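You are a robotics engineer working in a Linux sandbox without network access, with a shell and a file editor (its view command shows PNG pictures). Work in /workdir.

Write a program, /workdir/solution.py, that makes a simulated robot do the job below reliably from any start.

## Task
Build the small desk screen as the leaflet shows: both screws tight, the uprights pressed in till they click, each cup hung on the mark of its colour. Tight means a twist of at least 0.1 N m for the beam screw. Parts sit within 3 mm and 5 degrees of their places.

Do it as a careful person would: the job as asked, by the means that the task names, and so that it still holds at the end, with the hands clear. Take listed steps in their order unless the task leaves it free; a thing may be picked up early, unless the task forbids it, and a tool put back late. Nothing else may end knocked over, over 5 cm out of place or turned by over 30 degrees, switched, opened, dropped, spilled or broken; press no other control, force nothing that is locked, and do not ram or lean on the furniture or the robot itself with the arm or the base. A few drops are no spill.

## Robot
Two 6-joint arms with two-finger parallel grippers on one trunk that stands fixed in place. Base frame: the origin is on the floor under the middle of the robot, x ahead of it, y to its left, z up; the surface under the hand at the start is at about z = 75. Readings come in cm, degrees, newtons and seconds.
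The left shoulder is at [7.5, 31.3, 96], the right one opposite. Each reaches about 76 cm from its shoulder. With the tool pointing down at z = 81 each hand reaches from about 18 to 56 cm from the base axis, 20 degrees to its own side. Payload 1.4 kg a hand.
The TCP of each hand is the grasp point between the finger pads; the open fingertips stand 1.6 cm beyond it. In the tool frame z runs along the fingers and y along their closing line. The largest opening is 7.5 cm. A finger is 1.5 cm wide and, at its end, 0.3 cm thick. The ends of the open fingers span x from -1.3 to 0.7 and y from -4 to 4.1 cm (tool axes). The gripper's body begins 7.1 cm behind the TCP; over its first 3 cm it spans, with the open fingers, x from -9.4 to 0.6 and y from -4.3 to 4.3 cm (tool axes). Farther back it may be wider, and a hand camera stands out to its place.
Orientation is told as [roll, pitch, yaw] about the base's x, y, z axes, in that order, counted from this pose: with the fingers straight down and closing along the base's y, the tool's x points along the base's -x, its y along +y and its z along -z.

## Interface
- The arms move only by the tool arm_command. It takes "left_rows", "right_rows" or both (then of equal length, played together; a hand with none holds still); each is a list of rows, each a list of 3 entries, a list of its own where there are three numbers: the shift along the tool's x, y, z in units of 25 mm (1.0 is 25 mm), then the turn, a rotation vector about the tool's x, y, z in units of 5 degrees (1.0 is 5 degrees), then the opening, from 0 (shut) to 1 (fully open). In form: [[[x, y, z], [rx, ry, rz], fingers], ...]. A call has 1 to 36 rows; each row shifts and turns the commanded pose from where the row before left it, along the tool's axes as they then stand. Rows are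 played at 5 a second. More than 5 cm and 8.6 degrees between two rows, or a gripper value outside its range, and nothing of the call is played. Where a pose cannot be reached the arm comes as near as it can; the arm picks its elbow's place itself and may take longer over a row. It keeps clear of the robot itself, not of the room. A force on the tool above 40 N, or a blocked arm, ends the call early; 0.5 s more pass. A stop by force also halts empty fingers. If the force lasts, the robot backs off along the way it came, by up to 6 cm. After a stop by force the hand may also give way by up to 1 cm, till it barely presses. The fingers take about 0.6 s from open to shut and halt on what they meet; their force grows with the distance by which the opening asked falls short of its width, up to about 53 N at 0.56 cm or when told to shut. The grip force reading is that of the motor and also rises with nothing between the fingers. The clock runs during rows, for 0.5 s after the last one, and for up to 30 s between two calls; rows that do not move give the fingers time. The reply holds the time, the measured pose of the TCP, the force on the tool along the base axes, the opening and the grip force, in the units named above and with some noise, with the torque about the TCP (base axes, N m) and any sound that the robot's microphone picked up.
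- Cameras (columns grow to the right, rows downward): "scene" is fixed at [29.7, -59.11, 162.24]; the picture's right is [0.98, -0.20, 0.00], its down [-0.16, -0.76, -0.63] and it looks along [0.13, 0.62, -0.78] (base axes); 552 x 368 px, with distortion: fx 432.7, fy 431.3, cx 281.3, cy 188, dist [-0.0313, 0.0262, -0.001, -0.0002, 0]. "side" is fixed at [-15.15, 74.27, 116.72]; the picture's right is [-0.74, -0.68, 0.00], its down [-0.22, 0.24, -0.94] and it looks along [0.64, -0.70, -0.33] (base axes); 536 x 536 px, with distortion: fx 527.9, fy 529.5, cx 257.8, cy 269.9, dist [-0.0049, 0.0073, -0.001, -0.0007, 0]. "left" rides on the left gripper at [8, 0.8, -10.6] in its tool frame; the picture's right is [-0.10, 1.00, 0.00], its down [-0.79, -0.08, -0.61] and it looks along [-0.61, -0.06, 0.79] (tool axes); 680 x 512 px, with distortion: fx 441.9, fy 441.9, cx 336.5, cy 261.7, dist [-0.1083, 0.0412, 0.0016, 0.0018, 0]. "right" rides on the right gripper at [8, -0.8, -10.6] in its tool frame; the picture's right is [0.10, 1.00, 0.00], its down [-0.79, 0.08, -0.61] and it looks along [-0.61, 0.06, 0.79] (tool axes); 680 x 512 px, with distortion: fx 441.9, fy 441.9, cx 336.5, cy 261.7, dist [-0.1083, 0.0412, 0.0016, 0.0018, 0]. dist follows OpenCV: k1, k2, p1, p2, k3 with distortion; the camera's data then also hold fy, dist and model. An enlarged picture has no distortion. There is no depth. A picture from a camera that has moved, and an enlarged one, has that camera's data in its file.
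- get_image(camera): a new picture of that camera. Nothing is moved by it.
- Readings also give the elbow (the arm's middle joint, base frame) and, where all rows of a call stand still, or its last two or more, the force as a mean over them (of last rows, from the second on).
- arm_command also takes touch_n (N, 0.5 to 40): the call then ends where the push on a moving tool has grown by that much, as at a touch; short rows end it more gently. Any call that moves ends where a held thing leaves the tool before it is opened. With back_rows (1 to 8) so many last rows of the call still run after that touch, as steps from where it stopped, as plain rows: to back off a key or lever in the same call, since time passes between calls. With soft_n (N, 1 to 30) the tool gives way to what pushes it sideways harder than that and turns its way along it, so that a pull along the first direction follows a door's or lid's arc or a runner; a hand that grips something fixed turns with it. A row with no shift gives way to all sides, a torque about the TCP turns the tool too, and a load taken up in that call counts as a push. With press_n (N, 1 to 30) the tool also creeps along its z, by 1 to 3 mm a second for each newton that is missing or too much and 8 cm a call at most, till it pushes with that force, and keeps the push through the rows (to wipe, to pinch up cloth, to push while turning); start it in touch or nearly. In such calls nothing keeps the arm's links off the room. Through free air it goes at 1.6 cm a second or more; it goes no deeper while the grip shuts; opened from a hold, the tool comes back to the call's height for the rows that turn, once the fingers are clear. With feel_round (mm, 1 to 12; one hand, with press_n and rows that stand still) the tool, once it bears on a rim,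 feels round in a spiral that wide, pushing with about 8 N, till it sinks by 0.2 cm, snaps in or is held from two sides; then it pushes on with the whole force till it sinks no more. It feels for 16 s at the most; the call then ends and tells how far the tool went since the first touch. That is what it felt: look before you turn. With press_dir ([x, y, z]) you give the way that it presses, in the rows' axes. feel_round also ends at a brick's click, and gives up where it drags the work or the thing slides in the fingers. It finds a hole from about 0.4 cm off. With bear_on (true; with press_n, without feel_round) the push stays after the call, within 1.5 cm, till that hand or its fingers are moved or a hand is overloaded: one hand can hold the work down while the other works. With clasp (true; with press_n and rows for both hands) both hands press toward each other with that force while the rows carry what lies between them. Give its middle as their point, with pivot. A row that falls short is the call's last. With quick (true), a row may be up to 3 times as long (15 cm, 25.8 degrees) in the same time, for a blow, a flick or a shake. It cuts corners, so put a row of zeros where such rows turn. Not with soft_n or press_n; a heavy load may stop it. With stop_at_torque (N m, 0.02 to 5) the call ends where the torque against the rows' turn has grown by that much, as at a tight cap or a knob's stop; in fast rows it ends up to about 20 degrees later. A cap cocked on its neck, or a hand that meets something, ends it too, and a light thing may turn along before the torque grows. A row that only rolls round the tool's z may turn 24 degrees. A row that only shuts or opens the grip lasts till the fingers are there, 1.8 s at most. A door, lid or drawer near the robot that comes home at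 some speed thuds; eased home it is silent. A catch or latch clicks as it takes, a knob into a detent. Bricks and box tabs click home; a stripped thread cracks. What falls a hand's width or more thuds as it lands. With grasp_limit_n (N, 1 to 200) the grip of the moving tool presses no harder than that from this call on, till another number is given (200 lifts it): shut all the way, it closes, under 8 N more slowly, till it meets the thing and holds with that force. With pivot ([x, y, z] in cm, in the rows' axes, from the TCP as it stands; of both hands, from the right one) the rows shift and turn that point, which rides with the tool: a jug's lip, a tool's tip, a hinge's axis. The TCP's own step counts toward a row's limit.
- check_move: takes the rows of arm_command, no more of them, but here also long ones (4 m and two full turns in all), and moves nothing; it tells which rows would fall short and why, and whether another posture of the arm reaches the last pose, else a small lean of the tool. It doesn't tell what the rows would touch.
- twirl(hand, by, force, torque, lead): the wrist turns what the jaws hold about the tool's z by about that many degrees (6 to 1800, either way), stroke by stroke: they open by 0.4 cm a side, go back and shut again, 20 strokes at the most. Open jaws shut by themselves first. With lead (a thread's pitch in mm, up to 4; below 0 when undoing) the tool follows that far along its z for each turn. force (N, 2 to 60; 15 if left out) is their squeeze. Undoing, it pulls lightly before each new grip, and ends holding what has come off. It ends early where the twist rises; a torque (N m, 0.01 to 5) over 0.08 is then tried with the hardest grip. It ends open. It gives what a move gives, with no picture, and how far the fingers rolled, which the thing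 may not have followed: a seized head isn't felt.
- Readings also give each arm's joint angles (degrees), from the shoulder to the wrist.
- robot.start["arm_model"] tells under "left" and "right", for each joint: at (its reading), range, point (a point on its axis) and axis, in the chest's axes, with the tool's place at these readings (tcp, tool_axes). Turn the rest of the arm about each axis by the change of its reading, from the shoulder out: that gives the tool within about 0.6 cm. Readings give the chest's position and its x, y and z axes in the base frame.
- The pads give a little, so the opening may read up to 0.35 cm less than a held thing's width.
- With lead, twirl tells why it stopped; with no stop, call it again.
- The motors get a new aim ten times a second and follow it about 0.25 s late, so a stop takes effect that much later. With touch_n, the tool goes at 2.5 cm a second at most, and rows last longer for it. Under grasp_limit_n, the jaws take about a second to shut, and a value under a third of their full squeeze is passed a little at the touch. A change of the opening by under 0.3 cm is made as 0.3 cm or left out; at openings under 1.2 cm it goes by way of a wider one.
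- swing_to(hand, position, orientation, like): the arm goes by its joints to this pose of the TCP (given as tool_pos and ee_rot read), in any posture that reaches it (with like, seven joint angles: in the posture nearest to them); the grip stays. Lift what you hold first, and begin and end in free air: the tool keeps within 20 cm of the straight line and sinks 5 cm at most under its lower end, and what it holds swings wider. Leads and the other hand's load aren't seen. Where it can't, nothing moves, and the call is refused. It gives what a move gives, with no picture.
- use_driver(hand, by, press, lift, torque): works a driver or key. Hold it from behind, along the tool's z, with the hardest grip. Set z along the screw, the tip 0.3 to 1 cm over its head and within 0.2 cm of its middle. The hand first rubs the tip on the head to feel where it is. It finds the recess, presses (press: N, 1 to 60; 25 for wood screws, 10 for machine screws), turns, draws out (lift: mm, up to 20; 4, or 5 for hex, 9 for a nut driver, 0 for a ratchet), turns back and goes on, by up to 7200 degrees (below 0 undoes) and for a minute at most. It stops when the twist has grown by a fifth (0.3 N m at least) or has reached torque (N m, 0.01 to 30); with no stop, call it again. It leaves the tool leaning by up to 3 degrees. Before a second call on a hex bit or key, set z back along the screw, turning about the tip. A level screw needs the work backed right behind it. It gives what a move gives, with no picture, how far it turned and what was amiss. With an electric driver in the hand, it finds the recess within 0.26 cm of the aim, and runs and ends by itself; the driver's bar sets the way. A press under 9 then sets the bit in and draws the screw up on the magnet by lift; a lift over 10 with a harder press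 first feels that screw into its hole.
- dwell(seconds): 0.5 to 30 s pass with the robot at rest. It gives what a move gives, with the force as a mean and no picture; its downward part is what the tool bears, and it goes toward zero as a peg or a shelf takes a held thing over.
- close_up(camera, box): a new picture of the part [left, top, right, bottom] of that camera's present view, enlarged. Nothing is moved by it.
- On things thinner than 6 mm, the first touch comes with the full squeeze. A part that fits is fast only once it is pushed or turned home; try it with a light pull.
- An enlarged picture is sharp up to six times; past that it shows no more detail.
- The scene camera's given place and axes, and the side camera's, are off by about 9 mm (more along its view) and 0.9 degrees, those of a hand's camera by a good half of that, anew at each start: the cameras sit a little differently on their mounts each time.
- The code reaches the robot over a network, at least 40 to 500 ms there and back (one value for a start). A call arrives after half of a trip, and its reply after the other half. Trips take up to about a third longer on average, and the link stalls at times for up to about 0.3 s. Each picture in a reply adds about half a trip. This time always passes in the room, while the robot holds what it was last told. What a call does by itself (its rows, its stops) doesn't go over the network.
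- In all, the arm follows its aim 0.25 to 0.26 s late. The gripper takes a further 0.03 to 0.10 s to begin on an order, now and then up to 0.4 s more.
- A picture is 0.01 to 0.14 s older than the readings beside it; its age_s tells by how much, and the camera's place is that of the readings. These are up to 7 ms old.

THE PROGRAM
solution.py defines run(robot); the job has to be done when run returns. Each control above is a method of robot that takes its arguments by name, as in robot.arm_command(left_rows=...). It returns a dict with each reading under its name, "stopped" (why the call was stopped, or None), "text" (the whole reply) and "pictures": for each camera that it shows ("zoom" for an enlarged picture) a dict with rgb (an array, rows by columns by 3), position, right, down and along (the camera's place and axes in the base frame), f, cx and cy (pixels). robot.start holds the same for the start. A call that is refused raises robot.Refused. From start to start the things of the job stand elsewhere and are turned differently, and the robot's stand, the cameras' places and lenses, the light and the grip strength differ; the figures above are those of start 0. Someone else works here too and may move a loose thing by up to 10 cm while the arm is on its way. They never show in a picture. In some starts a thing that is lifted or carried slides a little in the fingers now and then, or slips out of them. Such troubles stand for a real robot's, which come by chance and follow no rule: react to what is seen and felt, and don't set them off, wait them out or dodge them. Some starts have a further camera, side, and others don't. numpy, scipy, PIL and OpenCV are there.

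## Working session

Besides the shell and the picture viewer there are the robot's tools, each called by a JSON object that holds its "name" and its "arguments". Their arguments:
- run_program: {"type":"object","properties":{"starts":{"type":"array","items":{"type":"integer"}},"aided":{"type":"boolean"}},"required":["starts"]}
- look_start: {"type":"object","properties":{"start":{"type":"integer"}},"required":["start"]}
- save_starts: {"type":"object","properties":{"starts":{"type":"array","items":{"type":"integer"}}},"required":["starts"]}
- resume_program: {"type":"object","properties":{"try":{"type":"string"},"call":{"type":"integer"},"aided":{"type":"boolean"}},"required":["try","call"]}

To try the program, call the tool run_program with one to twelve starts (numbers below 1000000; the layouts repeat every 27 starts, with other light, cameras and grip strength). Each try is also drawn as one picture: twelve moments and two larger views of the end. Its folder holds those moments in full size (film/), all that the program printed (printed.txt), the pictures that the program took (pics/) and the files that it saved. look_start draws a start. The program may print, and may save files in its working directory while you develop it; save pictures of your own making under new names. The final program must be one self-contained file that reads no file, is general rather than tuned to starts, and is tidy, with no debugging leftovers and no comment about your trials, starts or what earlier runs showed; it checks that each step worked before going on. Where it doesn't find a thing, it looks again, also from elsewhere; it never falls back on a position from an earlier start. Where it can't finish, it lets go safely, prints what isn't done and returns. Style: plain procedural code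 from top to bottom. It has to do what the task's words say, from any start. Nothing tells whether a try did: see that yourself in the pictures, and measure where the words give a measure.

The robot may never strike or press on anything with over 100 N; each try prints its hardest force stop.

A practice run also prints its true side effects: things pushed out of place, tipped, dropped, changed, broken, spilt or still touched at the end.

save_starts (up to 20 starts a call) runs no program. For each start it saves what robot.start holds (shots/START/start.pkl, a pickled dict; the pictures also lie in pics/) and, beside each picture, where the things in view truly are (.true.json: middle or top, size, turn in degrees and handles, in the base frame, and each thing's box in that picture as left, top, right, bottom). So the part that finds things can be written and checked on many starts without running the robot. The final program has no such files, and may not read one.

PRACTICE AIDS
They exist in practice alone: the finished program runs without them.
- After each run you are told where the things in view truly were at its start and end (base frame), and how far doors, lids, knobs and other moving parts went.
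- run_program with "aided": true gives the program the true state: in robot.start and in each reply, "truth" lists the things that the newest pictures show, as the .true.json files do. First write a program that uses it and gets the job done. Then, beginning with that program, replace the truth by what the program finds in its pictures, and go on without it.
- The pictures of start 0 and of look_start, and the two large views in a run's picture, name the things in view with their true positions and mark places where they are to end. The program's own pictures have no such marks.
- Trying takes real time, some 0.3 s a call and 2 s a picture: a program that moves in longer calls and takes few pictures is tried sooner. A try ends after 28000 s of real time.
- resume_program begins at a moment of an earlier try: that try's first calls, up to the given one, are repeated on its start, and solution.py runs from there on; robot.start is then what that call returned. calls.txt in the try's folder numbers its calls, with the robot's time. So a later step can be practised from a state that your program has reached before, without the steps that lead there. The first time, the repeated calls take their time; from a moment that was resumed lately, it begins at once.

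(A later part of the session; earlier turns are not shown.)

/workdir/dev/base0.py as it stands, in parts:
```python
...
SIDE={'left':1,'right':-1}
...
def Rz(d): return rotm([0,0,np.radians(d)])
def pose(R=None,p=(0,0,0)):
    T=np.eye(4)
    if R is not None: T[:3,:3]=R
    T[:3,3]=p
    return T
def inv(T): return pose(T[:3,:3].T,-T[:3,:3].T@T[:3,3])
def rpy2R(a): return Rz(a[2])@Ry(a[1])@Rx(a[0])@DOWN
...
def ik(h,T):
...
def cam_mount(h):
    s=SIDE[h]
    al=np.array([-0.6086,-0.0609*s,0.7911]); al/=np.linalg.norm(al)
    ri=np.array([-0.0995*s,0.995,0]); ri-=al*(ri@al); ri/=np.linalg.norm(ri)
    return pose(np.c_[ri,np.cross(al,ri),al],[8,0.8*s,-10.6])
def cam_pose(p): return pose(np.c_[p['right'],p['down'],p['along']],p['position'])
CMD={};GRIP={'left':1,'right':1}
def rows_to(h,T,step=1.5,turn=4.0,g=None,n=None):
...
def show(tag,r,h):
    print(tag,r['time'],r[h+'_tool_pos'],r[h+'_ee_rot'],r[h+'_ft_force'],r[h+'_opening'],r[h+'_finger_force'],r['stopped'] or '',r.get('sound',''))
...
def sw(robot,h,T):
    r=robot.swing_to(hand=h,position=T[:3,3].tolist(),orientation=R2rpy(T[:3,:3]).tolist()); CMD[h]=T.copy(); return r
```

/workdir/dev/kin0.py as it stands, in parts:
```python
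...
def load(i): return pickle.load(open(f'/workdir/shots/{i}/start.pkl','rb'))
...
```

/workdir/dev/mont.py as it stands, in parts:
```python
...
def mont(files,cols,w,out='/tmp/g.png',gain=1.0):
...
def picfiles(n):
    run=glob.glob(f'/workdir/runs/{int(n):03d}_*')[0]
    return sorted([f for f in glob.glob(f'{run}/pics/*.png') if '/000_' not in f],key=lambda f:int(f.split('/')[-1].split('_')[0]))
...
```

```bash
cd /workdir/dev; python3 mont.py 6 3 480 0-4 1.4
```

```text
(no output)
```

View /tmp/g.png

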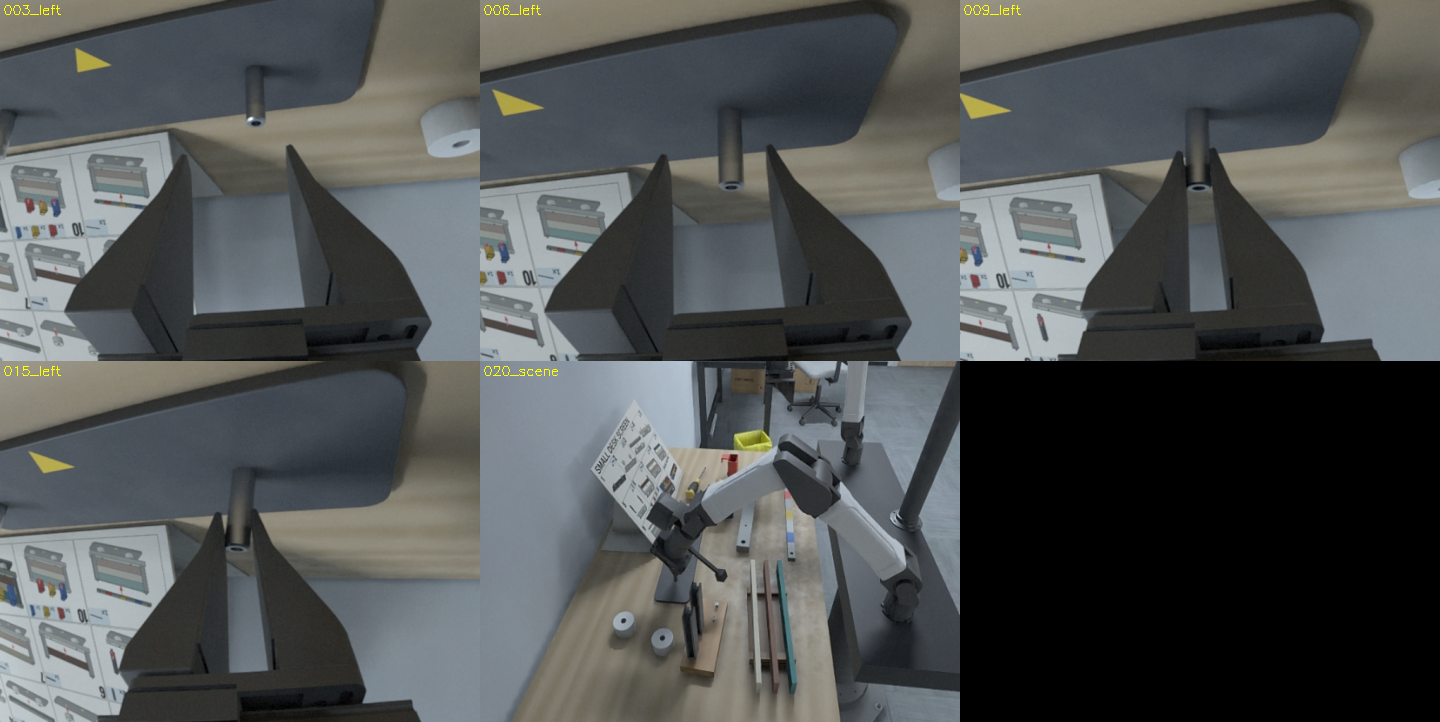

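```bash
cd /workdir/dev; cat base0.py > ../solution.py; cat >> ../solution.py <<'EOF'
def run(robot):
    RL=rpy2R([0,-30,-10]);RR=rpy2R([0,-38,20])
    L=lambda x,y,z:pose(RL,[x,y,z]); R=lambda x,y,z:pose(RR,[x,y,z])
    sw(robot,'left',L(45,17,98)); sw(robot,'right',R(45,-8,100))
    def both(a,b,n,g=None):
        r=robot.arm_command(left_rows=rows_to('left',a,n=n,g=g),right_rows=rows_to('right',b,n=n,g=g)); show('L',r,'left');show('R',r,'right')
    both(L(58.5,17,86),R(58,-4,87),14,0.6)
    both(L(62,17,78.2),R(62,-3,78.6),10)
    both(CMD['left'],CMD['right'],5,0)
    robot.get_image(camera='left');robot.get_image(camera='right')
    for i in range(1,6):
        both(L(62-2.4*i,17,78.4),R(62-2.4*i,-3,78.8),5)
    both(L(51.5,17,78.4),R(51.5,-3,78.8),5)
    robot.get_image(camera='scene')
    both(CMD['left'],CMD['right'],5,0.6)
    both(L(48,17,90),R(48,-4,91),10)
EOF
```

```text
(no output)
```

{"name": "run_program", "arguments": {"starts": [6]}}

```text
start 6: the program ran to its end; ended at 28 s after 16 calls; force stops 0; side effects: none; picture: runs/007_start6/film.png
truly, at the start (base frame, cm): screen foot middle [61.5, 7.0, 77.4], turned -90.0 degrees; round spacer middle [68.9, 31.1, 76.5], turned 177.0 degrees; round spacer middle [67.5, 44.7, 76.5], turned 146.0 degrees; short beam middle [42.4, -12.0, 76.2], turned -87.0 degrees; felt slat middle [34.3, 27.6, 77.8], turned -109.0 degrees; felt slat middle [37.9, 26.4, 77.8], turned -109.0 degrees; felt slat middle [30.6, 28.8, 77.8], turned -109.0 degrees; top rail middle [27.6, -10.6, 75.7], turned -75.0 degrees; pen cup middle [51.2, -13.7, 79.4], turned -81.0 degrees; clip cup middle [54.7, -26.7, 77.7], turned -89.0 degrees; note cup middle [54.4, -36.3, 78.4], turned -102.0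 degrees; beam screw middle [48.5, 34.5, 77.2], turned 177.0 degrees; grooved upright middle [52.0, 43.8, 84.5], turned -93.0 degrees; beam screw middle [48.3, 30.5, 77.2], turned 177.0 degrees; grooved upright middle [51.7, 37.9, 84.5], turned -93.0 degrees; slat rest middle [34.3, 27.6, 76.0], turned -109.0 degrees
truly, at the end (base frame, cm): screen foot middle [52.7, 6.8, 77.4], turned -90.0 degrees; round spacer middle [68.9, 31.1, 76.5], turned 177.0 degrees; round spacer middle [67.5, 44.7, 76.5], turned 146.0 degrees; short beam middle [42.4, -12.0, 76.2], turned -87.0 degrees; felt slat middle [34.3, 27.6, 77.8], turned -109.0 degrees; felt slat middle [37.9, 26.4, 77.8], turned -109.0 degrees; felt slat middle [30.6, 28.8, 77.8], turned -109.0 degrees; top rail middle [27.6, -10.6, 75.7], turned -75.0 degrees; pen cup middle [51.2, -13.7, 79.4], turned -81.0 degrees; clip cup middle [54.7, -26.7, 77.7], turned -89.0 degrees; note cup middle [54.4, -36.3, 78.4], turned -102.0 degrees; beam screw middle [48.5, 34.5, 77.2], turned 177.0 degrees; grooved upright middle [52.0, 43.8, 84.5], turned -93.0 degrees; beam screw middle [48.3, 30.5, 77.2], turned 177.0 degrees; grooved upright middle [51.7, 37.9, 84.5], turned -93.0 degrees; slat rest middle [34.3, 27.6, 76.0], turned -109.0 degrees
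L 6.3 [57.86, 17.14, 86.31] [0.3, -29.6, -9.5] [-6.6, 0.8, -0.7] 4.5 0.0  
R 6.3 [57.3, -4.32, 87.26] [-0.6, -37.1, 19.7] [-5.9, -2.7, -1.3] 4.5 0.1  
L 9.1 [61.38, 17.05, 78.61] [0.3, -29.3, -9.7] [-7.9, 1.7, 0.4] 4.5 0.0  
R 9.1 [61.41, -3.04, 79.12] [-0.6, -37.2, 19.9] [-7.6, -4.0, 1.2] 4.5 0.0  
L 11.2 [61.52, 16.73, 78.7] [-1.2, -29.5, -9.3] [-9.0, 2.3, 0.9] 1.17 50.3  
R 11.2 [61.59, -3.31, 79.07] [-0.8, -37.2, 20.0] [-8.2, -3.0, 0.5] 1.17 50.0  
L 13.8 [61.37, 16.48, 78.86] [-1.7, -33.6, -9.3] [9.0, -0.3, 0.4] 1.17 50.4  
R 13.8 [61.25, -3.11, 79.05] [-0.2, -41.2, 19.8] [10.4, 4.1, -1.2] 1.17 49.7  
L 15.6 [60.03, 16.39, 78.89] [-2.2, -36.0, -8.4] [9.2, -1.8, -1.4] 1.17 49.7  
R 15.6 [59.87, -3.13, 79.02] [-0.2, -43.5, 19.0] [10.5, 3.7, -3.4] 1.17 49.9  
L 17.4 [57.82, 16.35, 78.88] [-2.5, -36.2, -7.8] [9.8, -2.2, -3.3] 1.17 50.0  
R 17.4 [57.63, -3.23, 78.97] [-0.3, -43.7, 18.6] [11.4, 3.9, -4.6] 1.17 49.9  
L 19.2 [55.39, 16.3, 78.85] [-2.6, -36.0, -7.6] [10.0, -1.5, -3.0] 1.17 50.3  
R 19.2 [55.16, -3.34, 78.96] [-0.4, -43.3, 18.5] [9.3, 3.5, -4.6] 1.17 49.7  
L 20.9 [52.9, 16.28, 78.81] [-2.7, -35.9, -7.4] [8.4, -2.2, -3.1] 1.17 50.2  
R 20.9 [52.68, -3.41, 78.94] [-0.5, -43.1, 18.4] [9.2, 2.5, -4.7] 1.17 50.2  
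L 22.7 [52.26, 16.41, 78.72] [-2.4, -33.2, -7.8] [-1.8, -0.8, -1.9] 1.17 50.0  
R 22.7 [52.14, -3.41, 78.95] [-0.6, -40.5, 19.0] [-1.0, -1.8, -3.6] 1.14 49.3  
L 24.7 [52.3, 16.38, 78.75] [-2.6, -33.2, -7.6] [1.0, 0.1, 0.2] 4.47 0.1  
R 24.7 [51.43, -3.56, 78.57] [-0.3, -38.4, 19.4] [-3.5, -2.2, 0.2] 4.56 0.0  
L 27.5 [47.9, 17.53, 89.11] [-2.6, -33.3, -7.8] [3.0, 0.3, -1.3] 4.47 0.0  
R 27.5 [47.93, -4.31, 89.35] [-0.2, -37.2, 20.4] [-0.1, -1.4, -2.8] 4.56 0.1
```

```bash
cd /workdir/dev; cat >> base0.py <<'EOF'
def aim(h,eye,target,near=None):
    al=np.array(target,float)-eye; al/=np.linalg.norm(al)
    a=np.cross(al,[0,0,1.]) if abs(al[2])<0.99 else np.array([0,1.,0]); a/=np.linalg.norm(a)
    best=None
    for ro in range(0,360,10):
        T=pose(np.c_[a,np.cross(al,a),al]@Rz(ro),eye)@inv(cam_mount(h))
        q,m=ik(h,T)
        sc=min(m,15)-0.02*abs(q[5])
        if best is None or sc>best[0]: best=(sc,T,m)
    return best[1],best[2]
LOG=[]
def pic(robot,r,h,box=None):
    g=robot.get_image(camera=h) if box is None else robot.close_up(camera=h,box=[int(b) for b in box])
    p=list(g['pictures'].values())[0]
    LOG.append(dict(cam=h,box=box,pic=p,read={k:v for k,v in r.items() if k not in('pictures','truth')},truth=g.get('truth')))
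    return p
EOF
cat base0.py > ../solution.py; cat >> ../solution.py <<'EOF'
def run(robot):
    r=robot.start
    for o in (1,0.5,0.15,0,1):
        r=robot.arm_command(left_rows=[[[0,0,0],[0,0,0],o]]*4,right_rows=[[[0,0,0],[0,0,0],o]]*4)
        for h in SIDE:
            pic(robot,r,h)
            if o in(0.15,): pic(robot,r,h,[260,170,420,290])
    T,m=aim('right',np.array([32,-32,106.]),[33,10,101]); print(m,T[:3,3]); T[:3,3]+=0
    sw(robot,'right',T)
    for yaw in (0,-90,-135,60):
        sw(robot,'left',pose(rpy2R([0,0,yaw]),[32,12,93])); r=robot.dwell(seconds=0.5); pic(robot,r,'right')
    pickle.dump(LOG,open('log.pkl','wb'))
EOF
python3 -c "
from base0 import *
print(aim('right',np.array([32,-32,106.]),[33,10,101]))"
```

```text
(array([[  0.02,  -0.99,   0.12,  32.34],
       [ -0.7 ,   0.07,   0.71, -18.81],
       [ -0.72,  -0.1 ,  -0.69, 104.31],
       [  0.  ,   0.  ,   0.  ,   1.  ]]), np.float64(18.101099814768858))
```

{"name": "run_program", "arguments": {"starts": [4], "aided": true}}

```text
start 4: the program ran to its end; ended at 33 s after 30 calls; force stops 0; side effects: none; picture: runs/008_start4/film.png
truly, at the start (base frame, cm): screen foot middle [61.5, 7.0, 77.4], turned -90.0 degrees; round spacer middle [71.1, 33.2, 76.5], turned -178.0 degrees; round spacer middle [60.2, 36.7, 76.5], turned 161.0 degrees; short beam middle [41.7, -14.0, 76.2], turned -93.0 degrees; felt slat middle [34.3, 28.8, 77.8], turned -85.0 degrees; felt slat middle [38.1, 29.1, 77.8], turned -85.0 degrees; felt slat middle [30.5, 28.5, 77.8], turned -85.0 degrees; top rail middle [27.7, -11.8, 75.7], turned -90.0 degrees; pen cup middle [50.4, -11.6, 79.4], turned -80.0 degrees; clip cup middle [50.3, -20.8, 77.7], turned -109.0 degrees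; note cup middle [50.4, -35.5, 78.4], turned -93.0 degrees; beam screw middle [48.5, 30.3, 77.2], turned 176.0 degrees; grooved upright middle [52.1, 39.5, 84.5], turned -94.0 degrees; beam screw middle [48.2, 26.3, 77.2], turned 176.0 degrees; grooved upright middle [51.7, 33.6, 84.5], turned -94.0 degrees; slat rest middle [34.3, 28.8, 76.0], turned -85.0 degrees
truly, at the end (base frame, cm): screen foot middle [61.5, 7.0, 77.4], turned -90.0 degrees; round spacer middle [71.1, 33.2, 76.5], turned -178.0 degrees; round spacer middle [60.2, 36.7, 76.5], turned 161.0 degrees; short beam middle [41.7, -14.0, 76.2], turned -93.0 degrees; felt slat middle [34.3, 28.8, 77.8], turned -85.0 degrees; felt slat middle [38.1, 29.1, 77.8], turned -85.0 degrees; felt slat middle [30.5, 28.5, 77.8], turned -85.0 degrees; top rail middle [27.7, -11.8, 75.7], turned -90.0 degrees; pen cup middle [50.4, -11.6, 79.4], turned -80.0 degrees; clip cup middle [50.3, -20.8, 77.7], turned -109.0 degrees; note cup middle [50.4, -35.5, 78.4], turned -93.0 degrees; beam screw middle [48.5, 30.3, 77.2], turned 176.0 degrees; grooved upright middle [52.1, 39.5, 84.5], turned -94.0 degrees; beam screw middle [48.2, 26.3, 77.2], turned 176.0 degrees; grooved upright middle [51.7, 33.6, 84.5], turned -94.0 degrees; slat rest middle [34.3, 28.8, 76.0], turned -85.0 degrees
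18.101099814768858 [ 32.34 -18.81 104.31]
```

```bash
cd /workdir/dev; python3 mont.py 8 3 680 12-15,2,5 1.9
```

```text
(no output)
```

View /tmp/g.png

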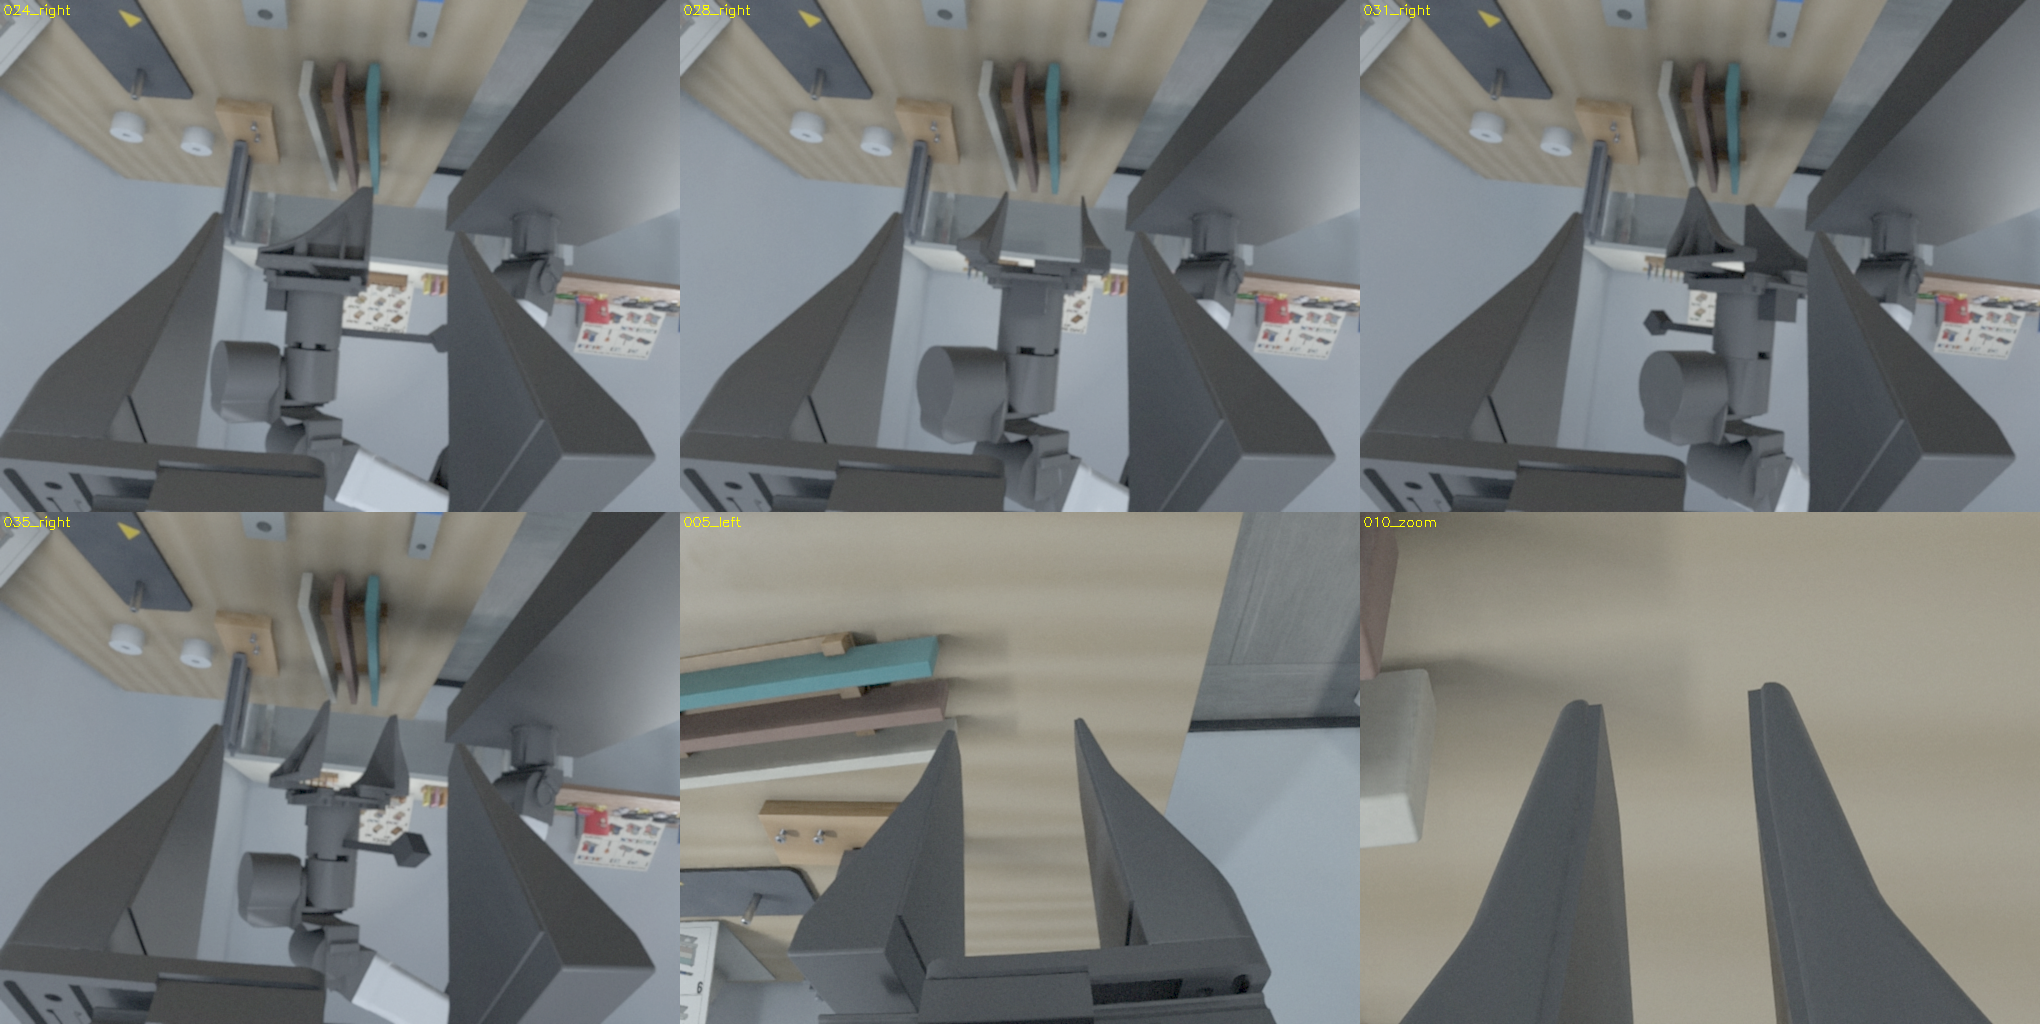

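```bash
cd /workdir/dev; cat > geo.py <<'EOF'
import cv2
import numpy as np

# ---------------------------------------------------------------- geometry (cm, degrees)

HANDS = ("left", "right")
SIDE = {"left": 1, "right": -1}
OTHER = {"left": "right", "right": "left"}
TABLE = 75.0
X, Y, Z = np.eye(3)
DOWN = np.diag([-1.0, 1.0, -1.0])


def unit(v):
    return v / (np.linalg.norm(v, axis=-1, keepdims=True) + 1e-12)


def turn(axis, degrees):
    return cv2.Rodrigues(np.asarray(axis, float) * np.radians(degrees))[0]


def turn_vector(R):
    """The rotation vector of R, in degrees."""
    v = np.array([R[2, 1] - R[1, 2], R[0, 2] - R[2, 0], R[1, 0] - R[0, 1]]) / 2
    sine, cosine = np.linalg.norm(v), (np.trace(R) - 1) / 2
    if cosine < -0.99:
        return np.degrees(cv2.Rodrigues(np.ascontiguousarray(R))[0].ravel())
    return unit(v) * np.degrees(np.arctan2(sine, cosine))


def pose(R=np.eye(3), p=(0, 0, 0)):
    T = np.eye(4)
    T[:3, :3], T[:3, 3] = R, p
    return T


def shift(x=0.0, y=0.0, z=0.0):
    return pose(p=(x, y, z))


def spin(axis, degrees):
    return pose(turn(axis, degrees))


def flat_pose(x, y, yaw, z=TABLE):
    return pose(turn(Z, yaw), (x, y, z))


def inverse(T):
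    return pose(T[:3, :3].T, -T[:3, :3].T @ T[:3, 3])


def apply(T, points):
    return np.asarray(points, float) @ T[:3, :3].T + T[:3, 3]


def nudge(v):
    """The pose of a small motion: three shifts, then a rotation vector."""
    return pose(turn(v[3:], 1.0), v[:3])


def gap(A, B):
    """The small motion, in A's axes, that leads from A to B."""
    D = inverse(A) @ B
    return np.r_[D[:3, 3], turn_vector(D[:3, :3])]


def carry_over(T):
    """The matrix that tells a small motion of frame T in the axes that T is given in."""
    R, p = T[:3, :3], T[:3, 3]
    A = np.zeros((6, 6))
    A[:3, :3] = A[3:, 3:] = R
    A[:3, 3:] = np.radians(np.cross(p, R.T).T)
    return A


def yaw_of(T):
    return np.degrees(np.arctan2(T[1, 0], T[0, 0]))


def tilt_of(T):
    return np.degrees(np.arccos(np.clip(T[2, 2], -1, 1)))


def wrap(degrees, period=360.0):
    return (degrees + period / 2) % period - period / 2
EOF
cat > shapes.py <<'EOF'
from geo import *
# ---------------------------------------------------------------- outlines of things
# An outline is a table of edge points: core point, tangent, the normals of the two faces that
# meet there, the rounding radius, a weight and the point's number along its edge.

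STEP = 0.1


def edge_rows(points, tangent, first, second, radius, weight):
    rows = np.zeros((len(points), 15))
    rows[:, 3:6], rows[:, 6:9], rows[:, 9:12] = tangent, first, second
    rows[:, 0:3] = points - radius * (rows[:, 6:9] + rows[:, 9:12])
    rows[:, 12], rows[:, 13], rows[:, 14] = radius, weight, np.arange(len(points)) - len(points) // 2
    return rows


def line(a, b, first=Z, second=Z, radius=0.0, weight=1.0):
    a, b = np.array(a, float), np.array(b, float)
    length = np.linalg.norm(b - a)
    half = max(0, int((length / 2 - radius - 0.06) / STEP))
    along = length / 2 + STEP * np.arange(-half, half + 1)
    return edge_rows(a + along[:, None] * unit(b - a), unit(b - a), first, second, radius, weight)


def ring(centre, size, face=Z, hole=False, radius=0.0, weight=1.0, arc=(0, 360)):
    count = max(4, int(max(48 / 360, np.radians(size) / STEP) * (arc[1] - arc[0])))
    angle = np.radians(arc[0] + (np.arange(count) + 0.5) / count * (arc[1] - arc[0]))
    out = np.c_[np.cos(angle), np.sin(angle), 0 * angle]
    return edge_rows(centre + size * out, np.cross(Z, out), face, -out if hole else out, radius, weight)


def rod(x, y, size, low, high, weight=1.0):
    rows = line((x, y, low), (x, y, high), 0 * Z, 0 * Z, 0.0, weight)
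    rows[:, 12] = size
    return np.vstack([rows, rows * np.r_[np.ones(12), -1, 1, 1]])


def block_edges(low, high, radius=0.0, base=1.0):
    ends, rows = np.array([low, high], float), []
    for axis in range(3):
        u, v = (axis + 1) % 3, (axis + 2) % 3
        for i, j in ((0, 0), (0, 1), (1, 0), (1, 1)):
            a, b = ends.copy()
            a[u] = b[u] = ends[i, u]
            a[v] = b[v] = ends[j, v]
            weight = base if axis != 2 and a[2] == low[2] else 1.0
            rows.append(line(a, b, np.eye(3)[u] * (2 * i - 1), np.eye(3)[v] * (2 * j - 1), radius, weight))
    return np.vstack(rows)


def rounded_rim(x, y, corner, z, face=Z, radius=0.0, weight=1.0, hole=False):
    """The rim of a rectangle with round corners that spans the ranges x and y at height z."""
    rows, out = [], -1 if hole else 1
    for i, sign in enumerate((-1, 1)):
        rows.append(line((x[0] + corner, y[i], z), (x[1] - corner, y[i], z), face, out * sign * Y, radius, weight))
        rows.append(line((x[i], y[0] + corner, z), (x[i], y[1] - corner, z), face, out * sign * X, radius, weight))
    if corner > 0.6:
        for k, (i, j) in enumerate(((1, 1), (0, 1), (0, 0), (1, 0))):
            centre = np.array([x[i] + corner * (1 - 2 * i), y[j] + corner * (1 - 2 * j), z])
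            rows.append(ring(centre, corner, face, hole, radius, weight, (90 * k, 90 * k + 90)))
    return np.vstack(rows)


def box(low, high):
    return ("box", np.array(low, float), np.array(high, float))


def drum(x, y, size, low, high):
    return ("drum", np.array([x - size, y - size, low], float), np.array([x + size, y + size, high], float))


def shape(solids, edges):
    return {"solids": solids, "edges": np.vstack(edges)}
EOF
cat > see.py <<'EOF'
from shapes import *
# ---------------------------------------------------------------- fitting an outline to pictures

DIRECTIONS = 12


def make_view(picture):
    """A picture with its lens, and for each edge direction the distance to the nearest such edge."""
    rgb = picture["rgb"].astype(np.float32)
    level = np.log(cv2.GaussianBlur(rgb, (0, 0), 1.2) + 0.25 * rgb.mean() + 2)
    gx = cv2.Sobel(level, cv2.CV_32F, 1, 0, scale=1 / 8)
    gy = cv2.Sobel(level, cv2.CV_32F, 0, 1, scale=1 / 8)
    channel = (gx * gx + gy * gy).argmax(2)[..., None]
    gx, gy = np.take_along_axis(gx, channel, 2)[..., 0], np.take_along_axis(gy, channel, 2)[..., 0]
    floor = max(0.006, 2.2 * np.percentile(np.hypot(gx, gy)[::3, ::3], 35))
    edges = cv2.Canny((gx * 2e4).astype(np.int16), (gy * 2e4).astype(np.int16), floor * 2e4, floor * 4e4, L2gradient=True) > 0
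    angle = np.arctan2(gy, gx) * DIRECTIONS / np.pi
    reach = [cv2.distanceTransform((~(edges & (abs(wrap(angle - k, DIRECTIONS)) < 1.1))).astype(np.uint8), cv2.DIST_L2, 3)
             for k in range(DIRECTIONS)]
    return {"rgb": rgb, "smooth": cv2.GaussianBlur(rgb, (0, 0), 0.8), "reach": np.minimum(reach, 250).astype(np.uint8),
            "floor": floor, "f": np.array([picture["f"], picture.get("fy", picture["f"])]),
            "centre": np.array([picture["cx"], picture["cy"]]), "dist": np.array(picture.get("dist", np.zeros(5))),
            "size": np.array(rgb.shape[1::-1]), "free": np.ones(rgb.shape[:2], bool)}


def project(view, points):
    """Pixels of points given in the camera's axes."""
    k1, k2, p1, p2, _ = view["dist"]
    depth = np.maximum(points[..., 2], 0.5)
    x, y = np.clip(points[..., 0] / depth, -3, 3), np.clip(points[..., 1] / depth, -3, 3)
    rr = x * x + y * y
    bend = 1 + k1 * rr + k2 * rr * rr
    return np.stack([x * bend + 2 * p1 * x * y + p2 * (rr + 2 * x * x),
                     y * bend + p1 * (rr + 2 * y * y) + 2 * p2 * x * y], -1) * view["f"] + view["centre"]


def hidden(points, eye, solids):
    """Which points a solid hides from the eye; solids are (pose, kind, low corner, high corner)."""
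    covered = np.zeros(len(points), bool)
    for T, kind, low, high in solids:
        start = apply(inverse(T), eye) - (low + high) / 2
        ray = (points - eye) @ T[:3, :3]
        ray[abs(ray) < 1e-9] = 1e-9
        half = np.maximum((high - low) / 2 - 0.02, 0.01)
        a, b = (-half - start) / ray, (half - start) / ray
        enter, leave = np.minimum(a, b).max(1), np.maximum(a, b).min(1)
        if kind == "drum":
            square, dot = (ray[:, :2] ** 2).sum(1), ray[:, :2] @ start[:2]
            root = np.sqrt(np.maximum(dot * dot - square * (start[:2] @ start[:2] - half[0] ** 2), 0))
            enter, leave = np.maximum(enter, (-dot - root) / square), np.minimum(leave, (-dot + root) / square)
        length = np.linalg.norm(ray, axis=1)
        covered |= (np.minimum(leave, 1) - np.maximum(enter, 0)) * length > 0.15
    return covered


def visible_edges(view, outline, T, solids, spacing=4.0):
    """Edge points of an outline at pose T (in the camera's axes) that the picture should show."""
    rows = outline["edges"]
    eye = inverse(T)[:3, 3]
    sight = eye - rows[:, :3]
    distance = np.linalg.norm(sight, axis=1)
    sight /= distance[:, None]
    across = np.cross(rows[:, 3:6], sight)
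    pixels = STEP * view["f"][0] * np.linalg.norm(across, axis=1) / distance
    stride = np.minimum(2 ** np.ceil(np.log2(np.maximum(spacing / (pixels + 1e-6), 1))), 32)
    first, second = (rows[:, 6:9] * sight).sum(1), (rows[:, 9:12] * sight).sum(1)
    round_side = ~rows[:, 6:9].any(1)
    keep = (rows[:, 14] % stride == 0) & (round_side | (np.maximum(first, second) > 0.04))
    corner = unit(rows[:, 6:9] + rows[:, 9:12])
    rim = round_side | (np.minimum(first, second) < 0)
    out = unit(across) * np.where((across * corner).sum(1) < 0, -1, 1)[:, None]
    local = (rows[:, :3] + rows[:, 12:13] * np.where(rim[:, None], out, corner))[keep]
    rows, rim = rows[keep], rim[keep]
    points = apply(T, local)
    at = project(view, points)
    keep = (points[:, 2] > 3) & (at > 4).all(1) & (at < view["size"] - 5).all(1)
    keep[keep] = view["free"][at[keep, 1].astype(int), at[keep, 0].astype(int)]
    keep[keep] = ~hidden(points[keep], np.zeros(3), [(T,) + s for s in outline["solids"]] + solids)
    weight = rows[:, 13] * np.where(rim | (rows[:, 12] < 0.05), 1.0, 0.3)
    return {"local": local[keep], "tangent": rows[keep, 3:6], "weight": weight[keep], "rim": rim[keep],
            "span": (stride * STEP)[: 0] if False else None}


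def edge_pixels(view, edges, T):
    """Where the edge points fall, their normals there, and how the pixels follow a small motion of T."""
    local, R = edges["local"], T[:3, :3]
    points = apply(T, local)
    at = project(view, points)
    along = unit(project(view, points + 0.01 * edges["tangent"] @ R.T) - at)
    moves = np.concatenate([np.broadcast_to(np.eye(3), (len(local), 3, 3)),
                            np.radians(np.cross(np.eye(3), local[:, None, :]))], 1) @ R.T
    slope = (project(view, points[:, None, :] + 0.001 * moves) - at[:, None, :]) / 0.001
    return at, np.c_[-along[:, 1], along[:, 0]], slope, points[:, 2]


def edge_misses(view, at, normal):
    """Distance from each pixel to the nearest edge of the picture that runs the same way."""
    direction = np.round(np.arctan2(normal[:, 1], normal[:, 0]) * DIRECTIONS / np.pi).astype(int) % DIRECTIONS
    u, v = np.moveaxis(np.clip(at + 0.5, 0, view["size"] - 1).astype(int), -1, 0)
    return view["reach"][direction, v, u].astype(np.float32)


def search_pose(view, outline, T, cover, solids, rng):
    """Try many poses round T, spread as its covariance says, and narrow in on the best."""
    root = np.linalg.cholesky(cover + 1e-9 * np.eye(6))
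    edges = visible_edges(view, outline, T, solids, 5.0)
    if len(edges["local"]) < 8:
        return T
    pick = rng.permutation(len(edges["local"]))[:300]
    edges = {key: value[pick] for key, value in edges.items() if value is not None}
    at, normal, slope, _ = edge_pixels(view, edges, T)
    slope = np.einsum("ij,nik->jnk", root, slope).astype(np.float32)
    weight = edges["weight"] / edges["weight"].sum()
    spread = np.sqrt((slope ** 2).sum(2).mean(1).sum())
    if spread < 1.0:
        return T
    tries, heat = rng.normal(size=(3000, 6)) * 1.2, 1.0
    for width in np.geomspace(max(spread / 4, 2.0), 1.3, 7):
        moved = at + np.tensordot(tries.astype(np.float32), slope, 1)
        score = (1 / (1 + (edge_misses(view, moved, normal) / width) ** 2)) @ weight - 0.004 * (tries ** 2).sum(1)
        order = np.argsort(-score)
        best, heat = tries[order[:60]], heat * 0.65
        parents = best[(rng.random(900) ** 2 * 60).astype(int)]
        sizes = np.linalg.svd(slope.reshape(6, -1) / np.sqrt(len(at)), full_matrices=False)
        steps = np.minimum(0.6, width / (sizes[1] + 1e-6)) * rng.normal(size=(900, 6)) * rng.uniform(0.2, 1, (900, 1))
        tries = np.vstack([best, parents + steps @ sizes[0].T])
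    return T @ nudge(root @ best[0])


def find_edges(view, at, normal, reach):
    """For each point, the offset along its normal of the likeliest edge, and whether there is one."""
    offsets = np.arange(-2 * reach - 3, 2 * reach + 3.1) / 2
    along = np.c_[normal[:, 1], -normal[:, 0]]
    strip = at[:, None, :] + offsets[None, :, None] * normal[:, None, :]
    profile = sum(cv2.remap(view["smooth"], (strip + k * along[:, None, :]).astype(np.float32), None, cv2.INTER_CUBIC,
                            borderMode=cv2.BORDER_REPLICATE) for k in (-1.5, 0, 1.5)) / 3
    slope = np.linalg.norm(profile[:, 4:] - profile[:, :-4], axis=2) / 2 / np.sqrt(3)
    contrast = slope / (profile[:, 2:-2].mean(2) + 0.25 * view["rgb"].mean() + 2) / view["floor"]
    before, here, after = slope[:, :-2], slope[:, 1:-1], slope[:, 2:]
    peak = (here >= before) & (here > after) & (contrast[:, 1:-1] > 0.8)
    place = offsets[3:-3] + 0.25 * (before - after) / np.minimum(before - 2 * here + after, -1e-6)
    merit = peak * np.minimum(contrast[:, 1:-1], 6) ** 0.5 * np.exp(-0.5 * (offsets[3:-3] / (0.5 * reach)) ** 2)
    best, index = merit.argmax(1), np.arange(len(at))
    return place[index, best], peak[index, best], np.minimum(contrast[:, 1:-1][index, best] / 3, 1)


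def refine_pose(views, outline, T, prior, cover, solids, reaches=(5, 4, 3, 2, 2)):
    """Pull the outline onto the edges of pictures taken from one place.

    Gives the pose, what the pictures say about it (a matrix and a vector of information),
    the share of the outline that was found, and the number of points looked for.
    """
    belief = np.linalg.inv(cover + 1e-9 * np.eye(6))
    for reach in reaches:
        matrix, vector, found, sought, count = np.zeros((6, 6)), np.zeros(6), 0.0, 1e-9, 0
        for view in views:
            edges = visible_edges(view, outline, T, solids)
            if len(edges["local"]) < 4:
                continue
            at, normal, slope, depth = edge_pixels(view, edges, T)
            offset, there, sharp = find_edges(view, at, normal, reach)
            rows = np.einsum("nik,nk->ni", slope, normal)
            scale = view["f"][0] / depth
            error = np.hypot(0.35, 0.012 * scale)
            width = np.maximum(0.4 * reach, 2 * error)
            weight = edges["weight"] * there * sharp / (1 + (offset / width) ** 2) ** 2 / error ** 2
            weight *= np.minimum(0.25, 5 / scale / 1.5)
            matrix += rows.T @ (rows * weight[:, None])
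            vector += rows.T @ (offset * weight)
            found += edges["weight"] @ (there & (abs(offset) < np.maximum(1.2, 2.5 * error)))
            sought += edges["weight"].sum()
            count += len(at)
        step = np.linalg.solve(matrix + belief, vector + belief @ gap(T, prior))
        T, vector = T @ nudge(step), vector - matrix @ step
    return T, matrix, vector, found / sought, count
EOF
cat > parts0.py <<'EOF'
from shapes import *
P=dict(plate=0.8,corner=1.5,stud=10.0,studr=0.6,studtop=4.8,studhole=0.28,tri0=-4.3,tri1=-2.0,triw=1.3,plater=0.05,footw=5.0,footl=17.0,
       spr=2.6,sph=3.0,sphole=0.72,sprr=0.05,
       post=17.3,bighole=0.72,small=0.33,beamw=2.0,beaml=19.,beamh=2.4,
       slatl=16.7,slatw=0.6,slath=4.4,slatr=0.1,railw=1.1,raill=19.,railh=1.4,railhole=0.47,mark=9.0,markw=1.9,
       uw=1.4,ut=1.05,flange=0.3,body=14.0,web=0.5,pin=0.43,pintop=15.6,webtop=14.2,peg=0.7,pegl=1.5,ubase=0.6,
       head=0.55,headh=0.4,shank=0.3,screwl=2.0,headr=0.08,blockl=9.25,blockw=4.0,blockh=2.2)
def build(P):
    g=type('G',(),P); S={}
    tri=[(-g.triw,g.tri1,g.plate),(g.triw,g.tri1,g.plate),(0,g.tri0,g.plate)]
    S['foot']=shape([box((-17,-5,0),(17,5,g.plate))]+[drum(x,0,g.studr,0,g.studtop) for x in(-g.stud,g.stud)],
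        [rounded_rim((-g.footl,g.footl),(-g.footw,g.footw),g.corner,g.plate,Z,g.plater),rounded_rim((-g.footl,g.footl),(-g.footw,g.footw),g.corner,0,-Z,g.plater,0.3)]
        +[line(tri[i],tri[i-1]) for i in range(3)]
        +[e for x in(-g.stud,g.stud) for e in(rod(x,0,g.studr,g.plate,g.studtop-0.1,0.5),ring((x,0,g.studtop),g.studr,radius=0.1),ring((x,0,g.studtop),g.studhole,hole=True))])
    S['spacer']=shape([drum(0,0,g.spr,0,g.sph)],[ring((0,0,g.sph),g.spr,radius=g.sprr),ring((0,0,0),g.spr,-Z,radius=g.sprr,weight=0.5),rod(0,0,g.spr,0,g.sph),ring((0,0,g.sph),g.sphole,hole=True,weight=0.5)])
    lo,hi=(-g.beaml,-g.beamw,0),(g.beaml,g.beamw,g.beamh)
    S['beam']=shape([box(lo,hi)],[block_edges(lo,hi,0.0,0.4)]+[ring((s*x,0,g.beamh),r,hole=True) for s in(-1,1) for x,r in((g.post,g.bighole),(g.stud,g.small))])
    lo,hi=(-g.slatl,-g.slatw,0),(g.slatl,g.slatw,g.slath)
    S['slat']=shape([box(lo,hi)],[block_edges(lo,hi,g.slatr,0.6)])
    lo,hi=(-g.raill,-g.railw,0),(g.raill,g.railw,g.railh)
    S['rail']=shape([box(lo,hi)],[block_edges(lo,hi,0.0,0.4)]+[ring((s*g.post,0,g.railh),g.railhole,hole=True) for s in(-1,1)]
        +[line((m*g.mark+s*g.markw,-1.1,g.railh),(m*g.mark+s*g.markw,1.1,g.railh)) for m in(-1,0,1) for s in(-1,1)])
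    fl=[((-g.uw,-g.ut,0),(g.uw,g.flange-g.ut,g.body)),((-g.uw,g.ut-g.flange,0),(g.uw,g.ut,g.body))]
    S['upright']=shape([box(*f) for f in fl]+[box((-g.web,-0.75,0),(g.web,0.75,g.webtop)),box((-g.uw,-g.ut,0),(g.uw,g.ut,g.ubase)),drum(0,0,g.pin,g.body,g.pintop)],
        [block_edges(*f) for f in fl]+[rod(0,0,g.pin,g.webtop,g.pintop-0.15),ring((0,0,g.pintop),g.pin,radius=0.15),rod(0,0,g.peg,-g.pegl,0)])
    S['screw']=shape([drum(0,0,g.head,0,g.headh),drum(0,0,g.shank,-g.screwl,0)],[ring((0,0,g.headh),g.head,radius=g.headr),ring((0,0,0),g.head,-Z),rod(0,0,g.head,0,g.headh),rod(0,0,g.shank,-g.screwl,0)])
    lo,hi=(-g.blockl,-g.blockw,0),(g.blockl,g.blockw,g.blockh)
    S['block']=shape([box(lo,hi)],[block_edges(lo,hi,0.03,0.4)])
    return S
EOF
cat > devlib.py <<'EOF'
from see import *
import pickle,glob,json,os
from scipy.spatial.transform import Rotation as Rot
np.set_printoptions(precision=2,suppress=True,linewidth=170)
KIND={'screen foot':('foot',2.4),'round spacer':('spacer',1.5),'short beam':('beam',1.2),'felt slat':('slat',2.2),'top rail':('rail',0.7),'grooved upright':('upright',7.05),'beam screw':('screw',-0.8),'fittings block':('block',1.1)}
def cam_pose(p): return pose(np.c_[p['right'],p['down'],p['along']],p['position'])
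def ortho(T):
    u,_,v=np.linalg.svd(T[:3,:3]); return pose(u@v,T[:3,3])
def truth_of(start):
    seen={}
    for f in glob.glob(f'/workdir/shots/{start}/pics/*.true.json'):
        for t in json.load(open(f))['things']: seen[(t['name'],tuple(t['centre']))]=t
    return [seen[k] for k in sorted(seen)]
def truth_poses(things):
    out=[]
    for t in things:
        if t['name'] in KIND:
            k,dz=KIND[t['name']]; c=t['centre']; out.append([k,flat_pose(c[0],c[1],t['yaw'],c[2]-dz)])
    return out
def draw(view,items,solids_of=None,gain=1.6,scale=1):
    im=(255*(np.clip(view['rgb'],0,255)/255)**(1/gain)).astype(np.uint8)[...,::-1]
    im=cv2.resize(im,None,fx=scale,fy=scale,interpolation=cv2.INTER_CUBIC)
    for i,(o,T) in enumerate(items):
        sol=[(T2,)+s for j,(o2,T2) in enumerate(items) if j!=i for s in o2['solids']]
        e=visible_edges(view,o,T,sol)
        if len(e['local'])==0: continue
        at,n,_,_=edge_pixels(view,e,T)
        off,there,_=find_edges(view,at,n,2)
        for p,ok in zip((at+0.5)*scale-0.5,there&(abs(off)<1.2)):
            cv2.circle(im,(int(p[0]*8),int(p[1]*8)),7,(0,255,0) if ok else (0,0,255),-1,cv2.LINE_AA,3)
    return im
def run_log(n):
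    run=glob.glob(f'/workdir/runs/{n:03d}_*')[0]
    L=pickle.load(open(run+'/log.pkl','rb'))
    if 'rgb' not in L[0]['pic']:
        import mont
        for e,f in zip(L,mont.picfiles(n)): e['pic']['rgb']=cv2.imread(f)[...,::-1].copy()
    return L
EOF
cat > t.py <<'EOF'
from devlib import *
import parts0, mont, time
S=parts0.build(parts0.P); L=run_log(4); W=truth_poses(truth_of(4))
ims=[]
for i in (8,10,11,13,15,19):
    e=L[i]; t=time.time(); v=make_view(e['pic']); print(time.time()-t,v['floor']); C=ortho(cam_pose(e['pic']))
    ims.append(draw(v,[(S[k],inverse(C)@T) for k,T in W]))
mont.mont(ims,3,660)
EOF
python3 t.py
```

```text
0.14116859436035156 0.0176731
0.09199881553649902 0.015414347
0.08126997947692871 0.014868183
0.0808722972869873 0.016832856
0.08924674987792969 0.01385442
0.07971930503845215 0.012693702
```

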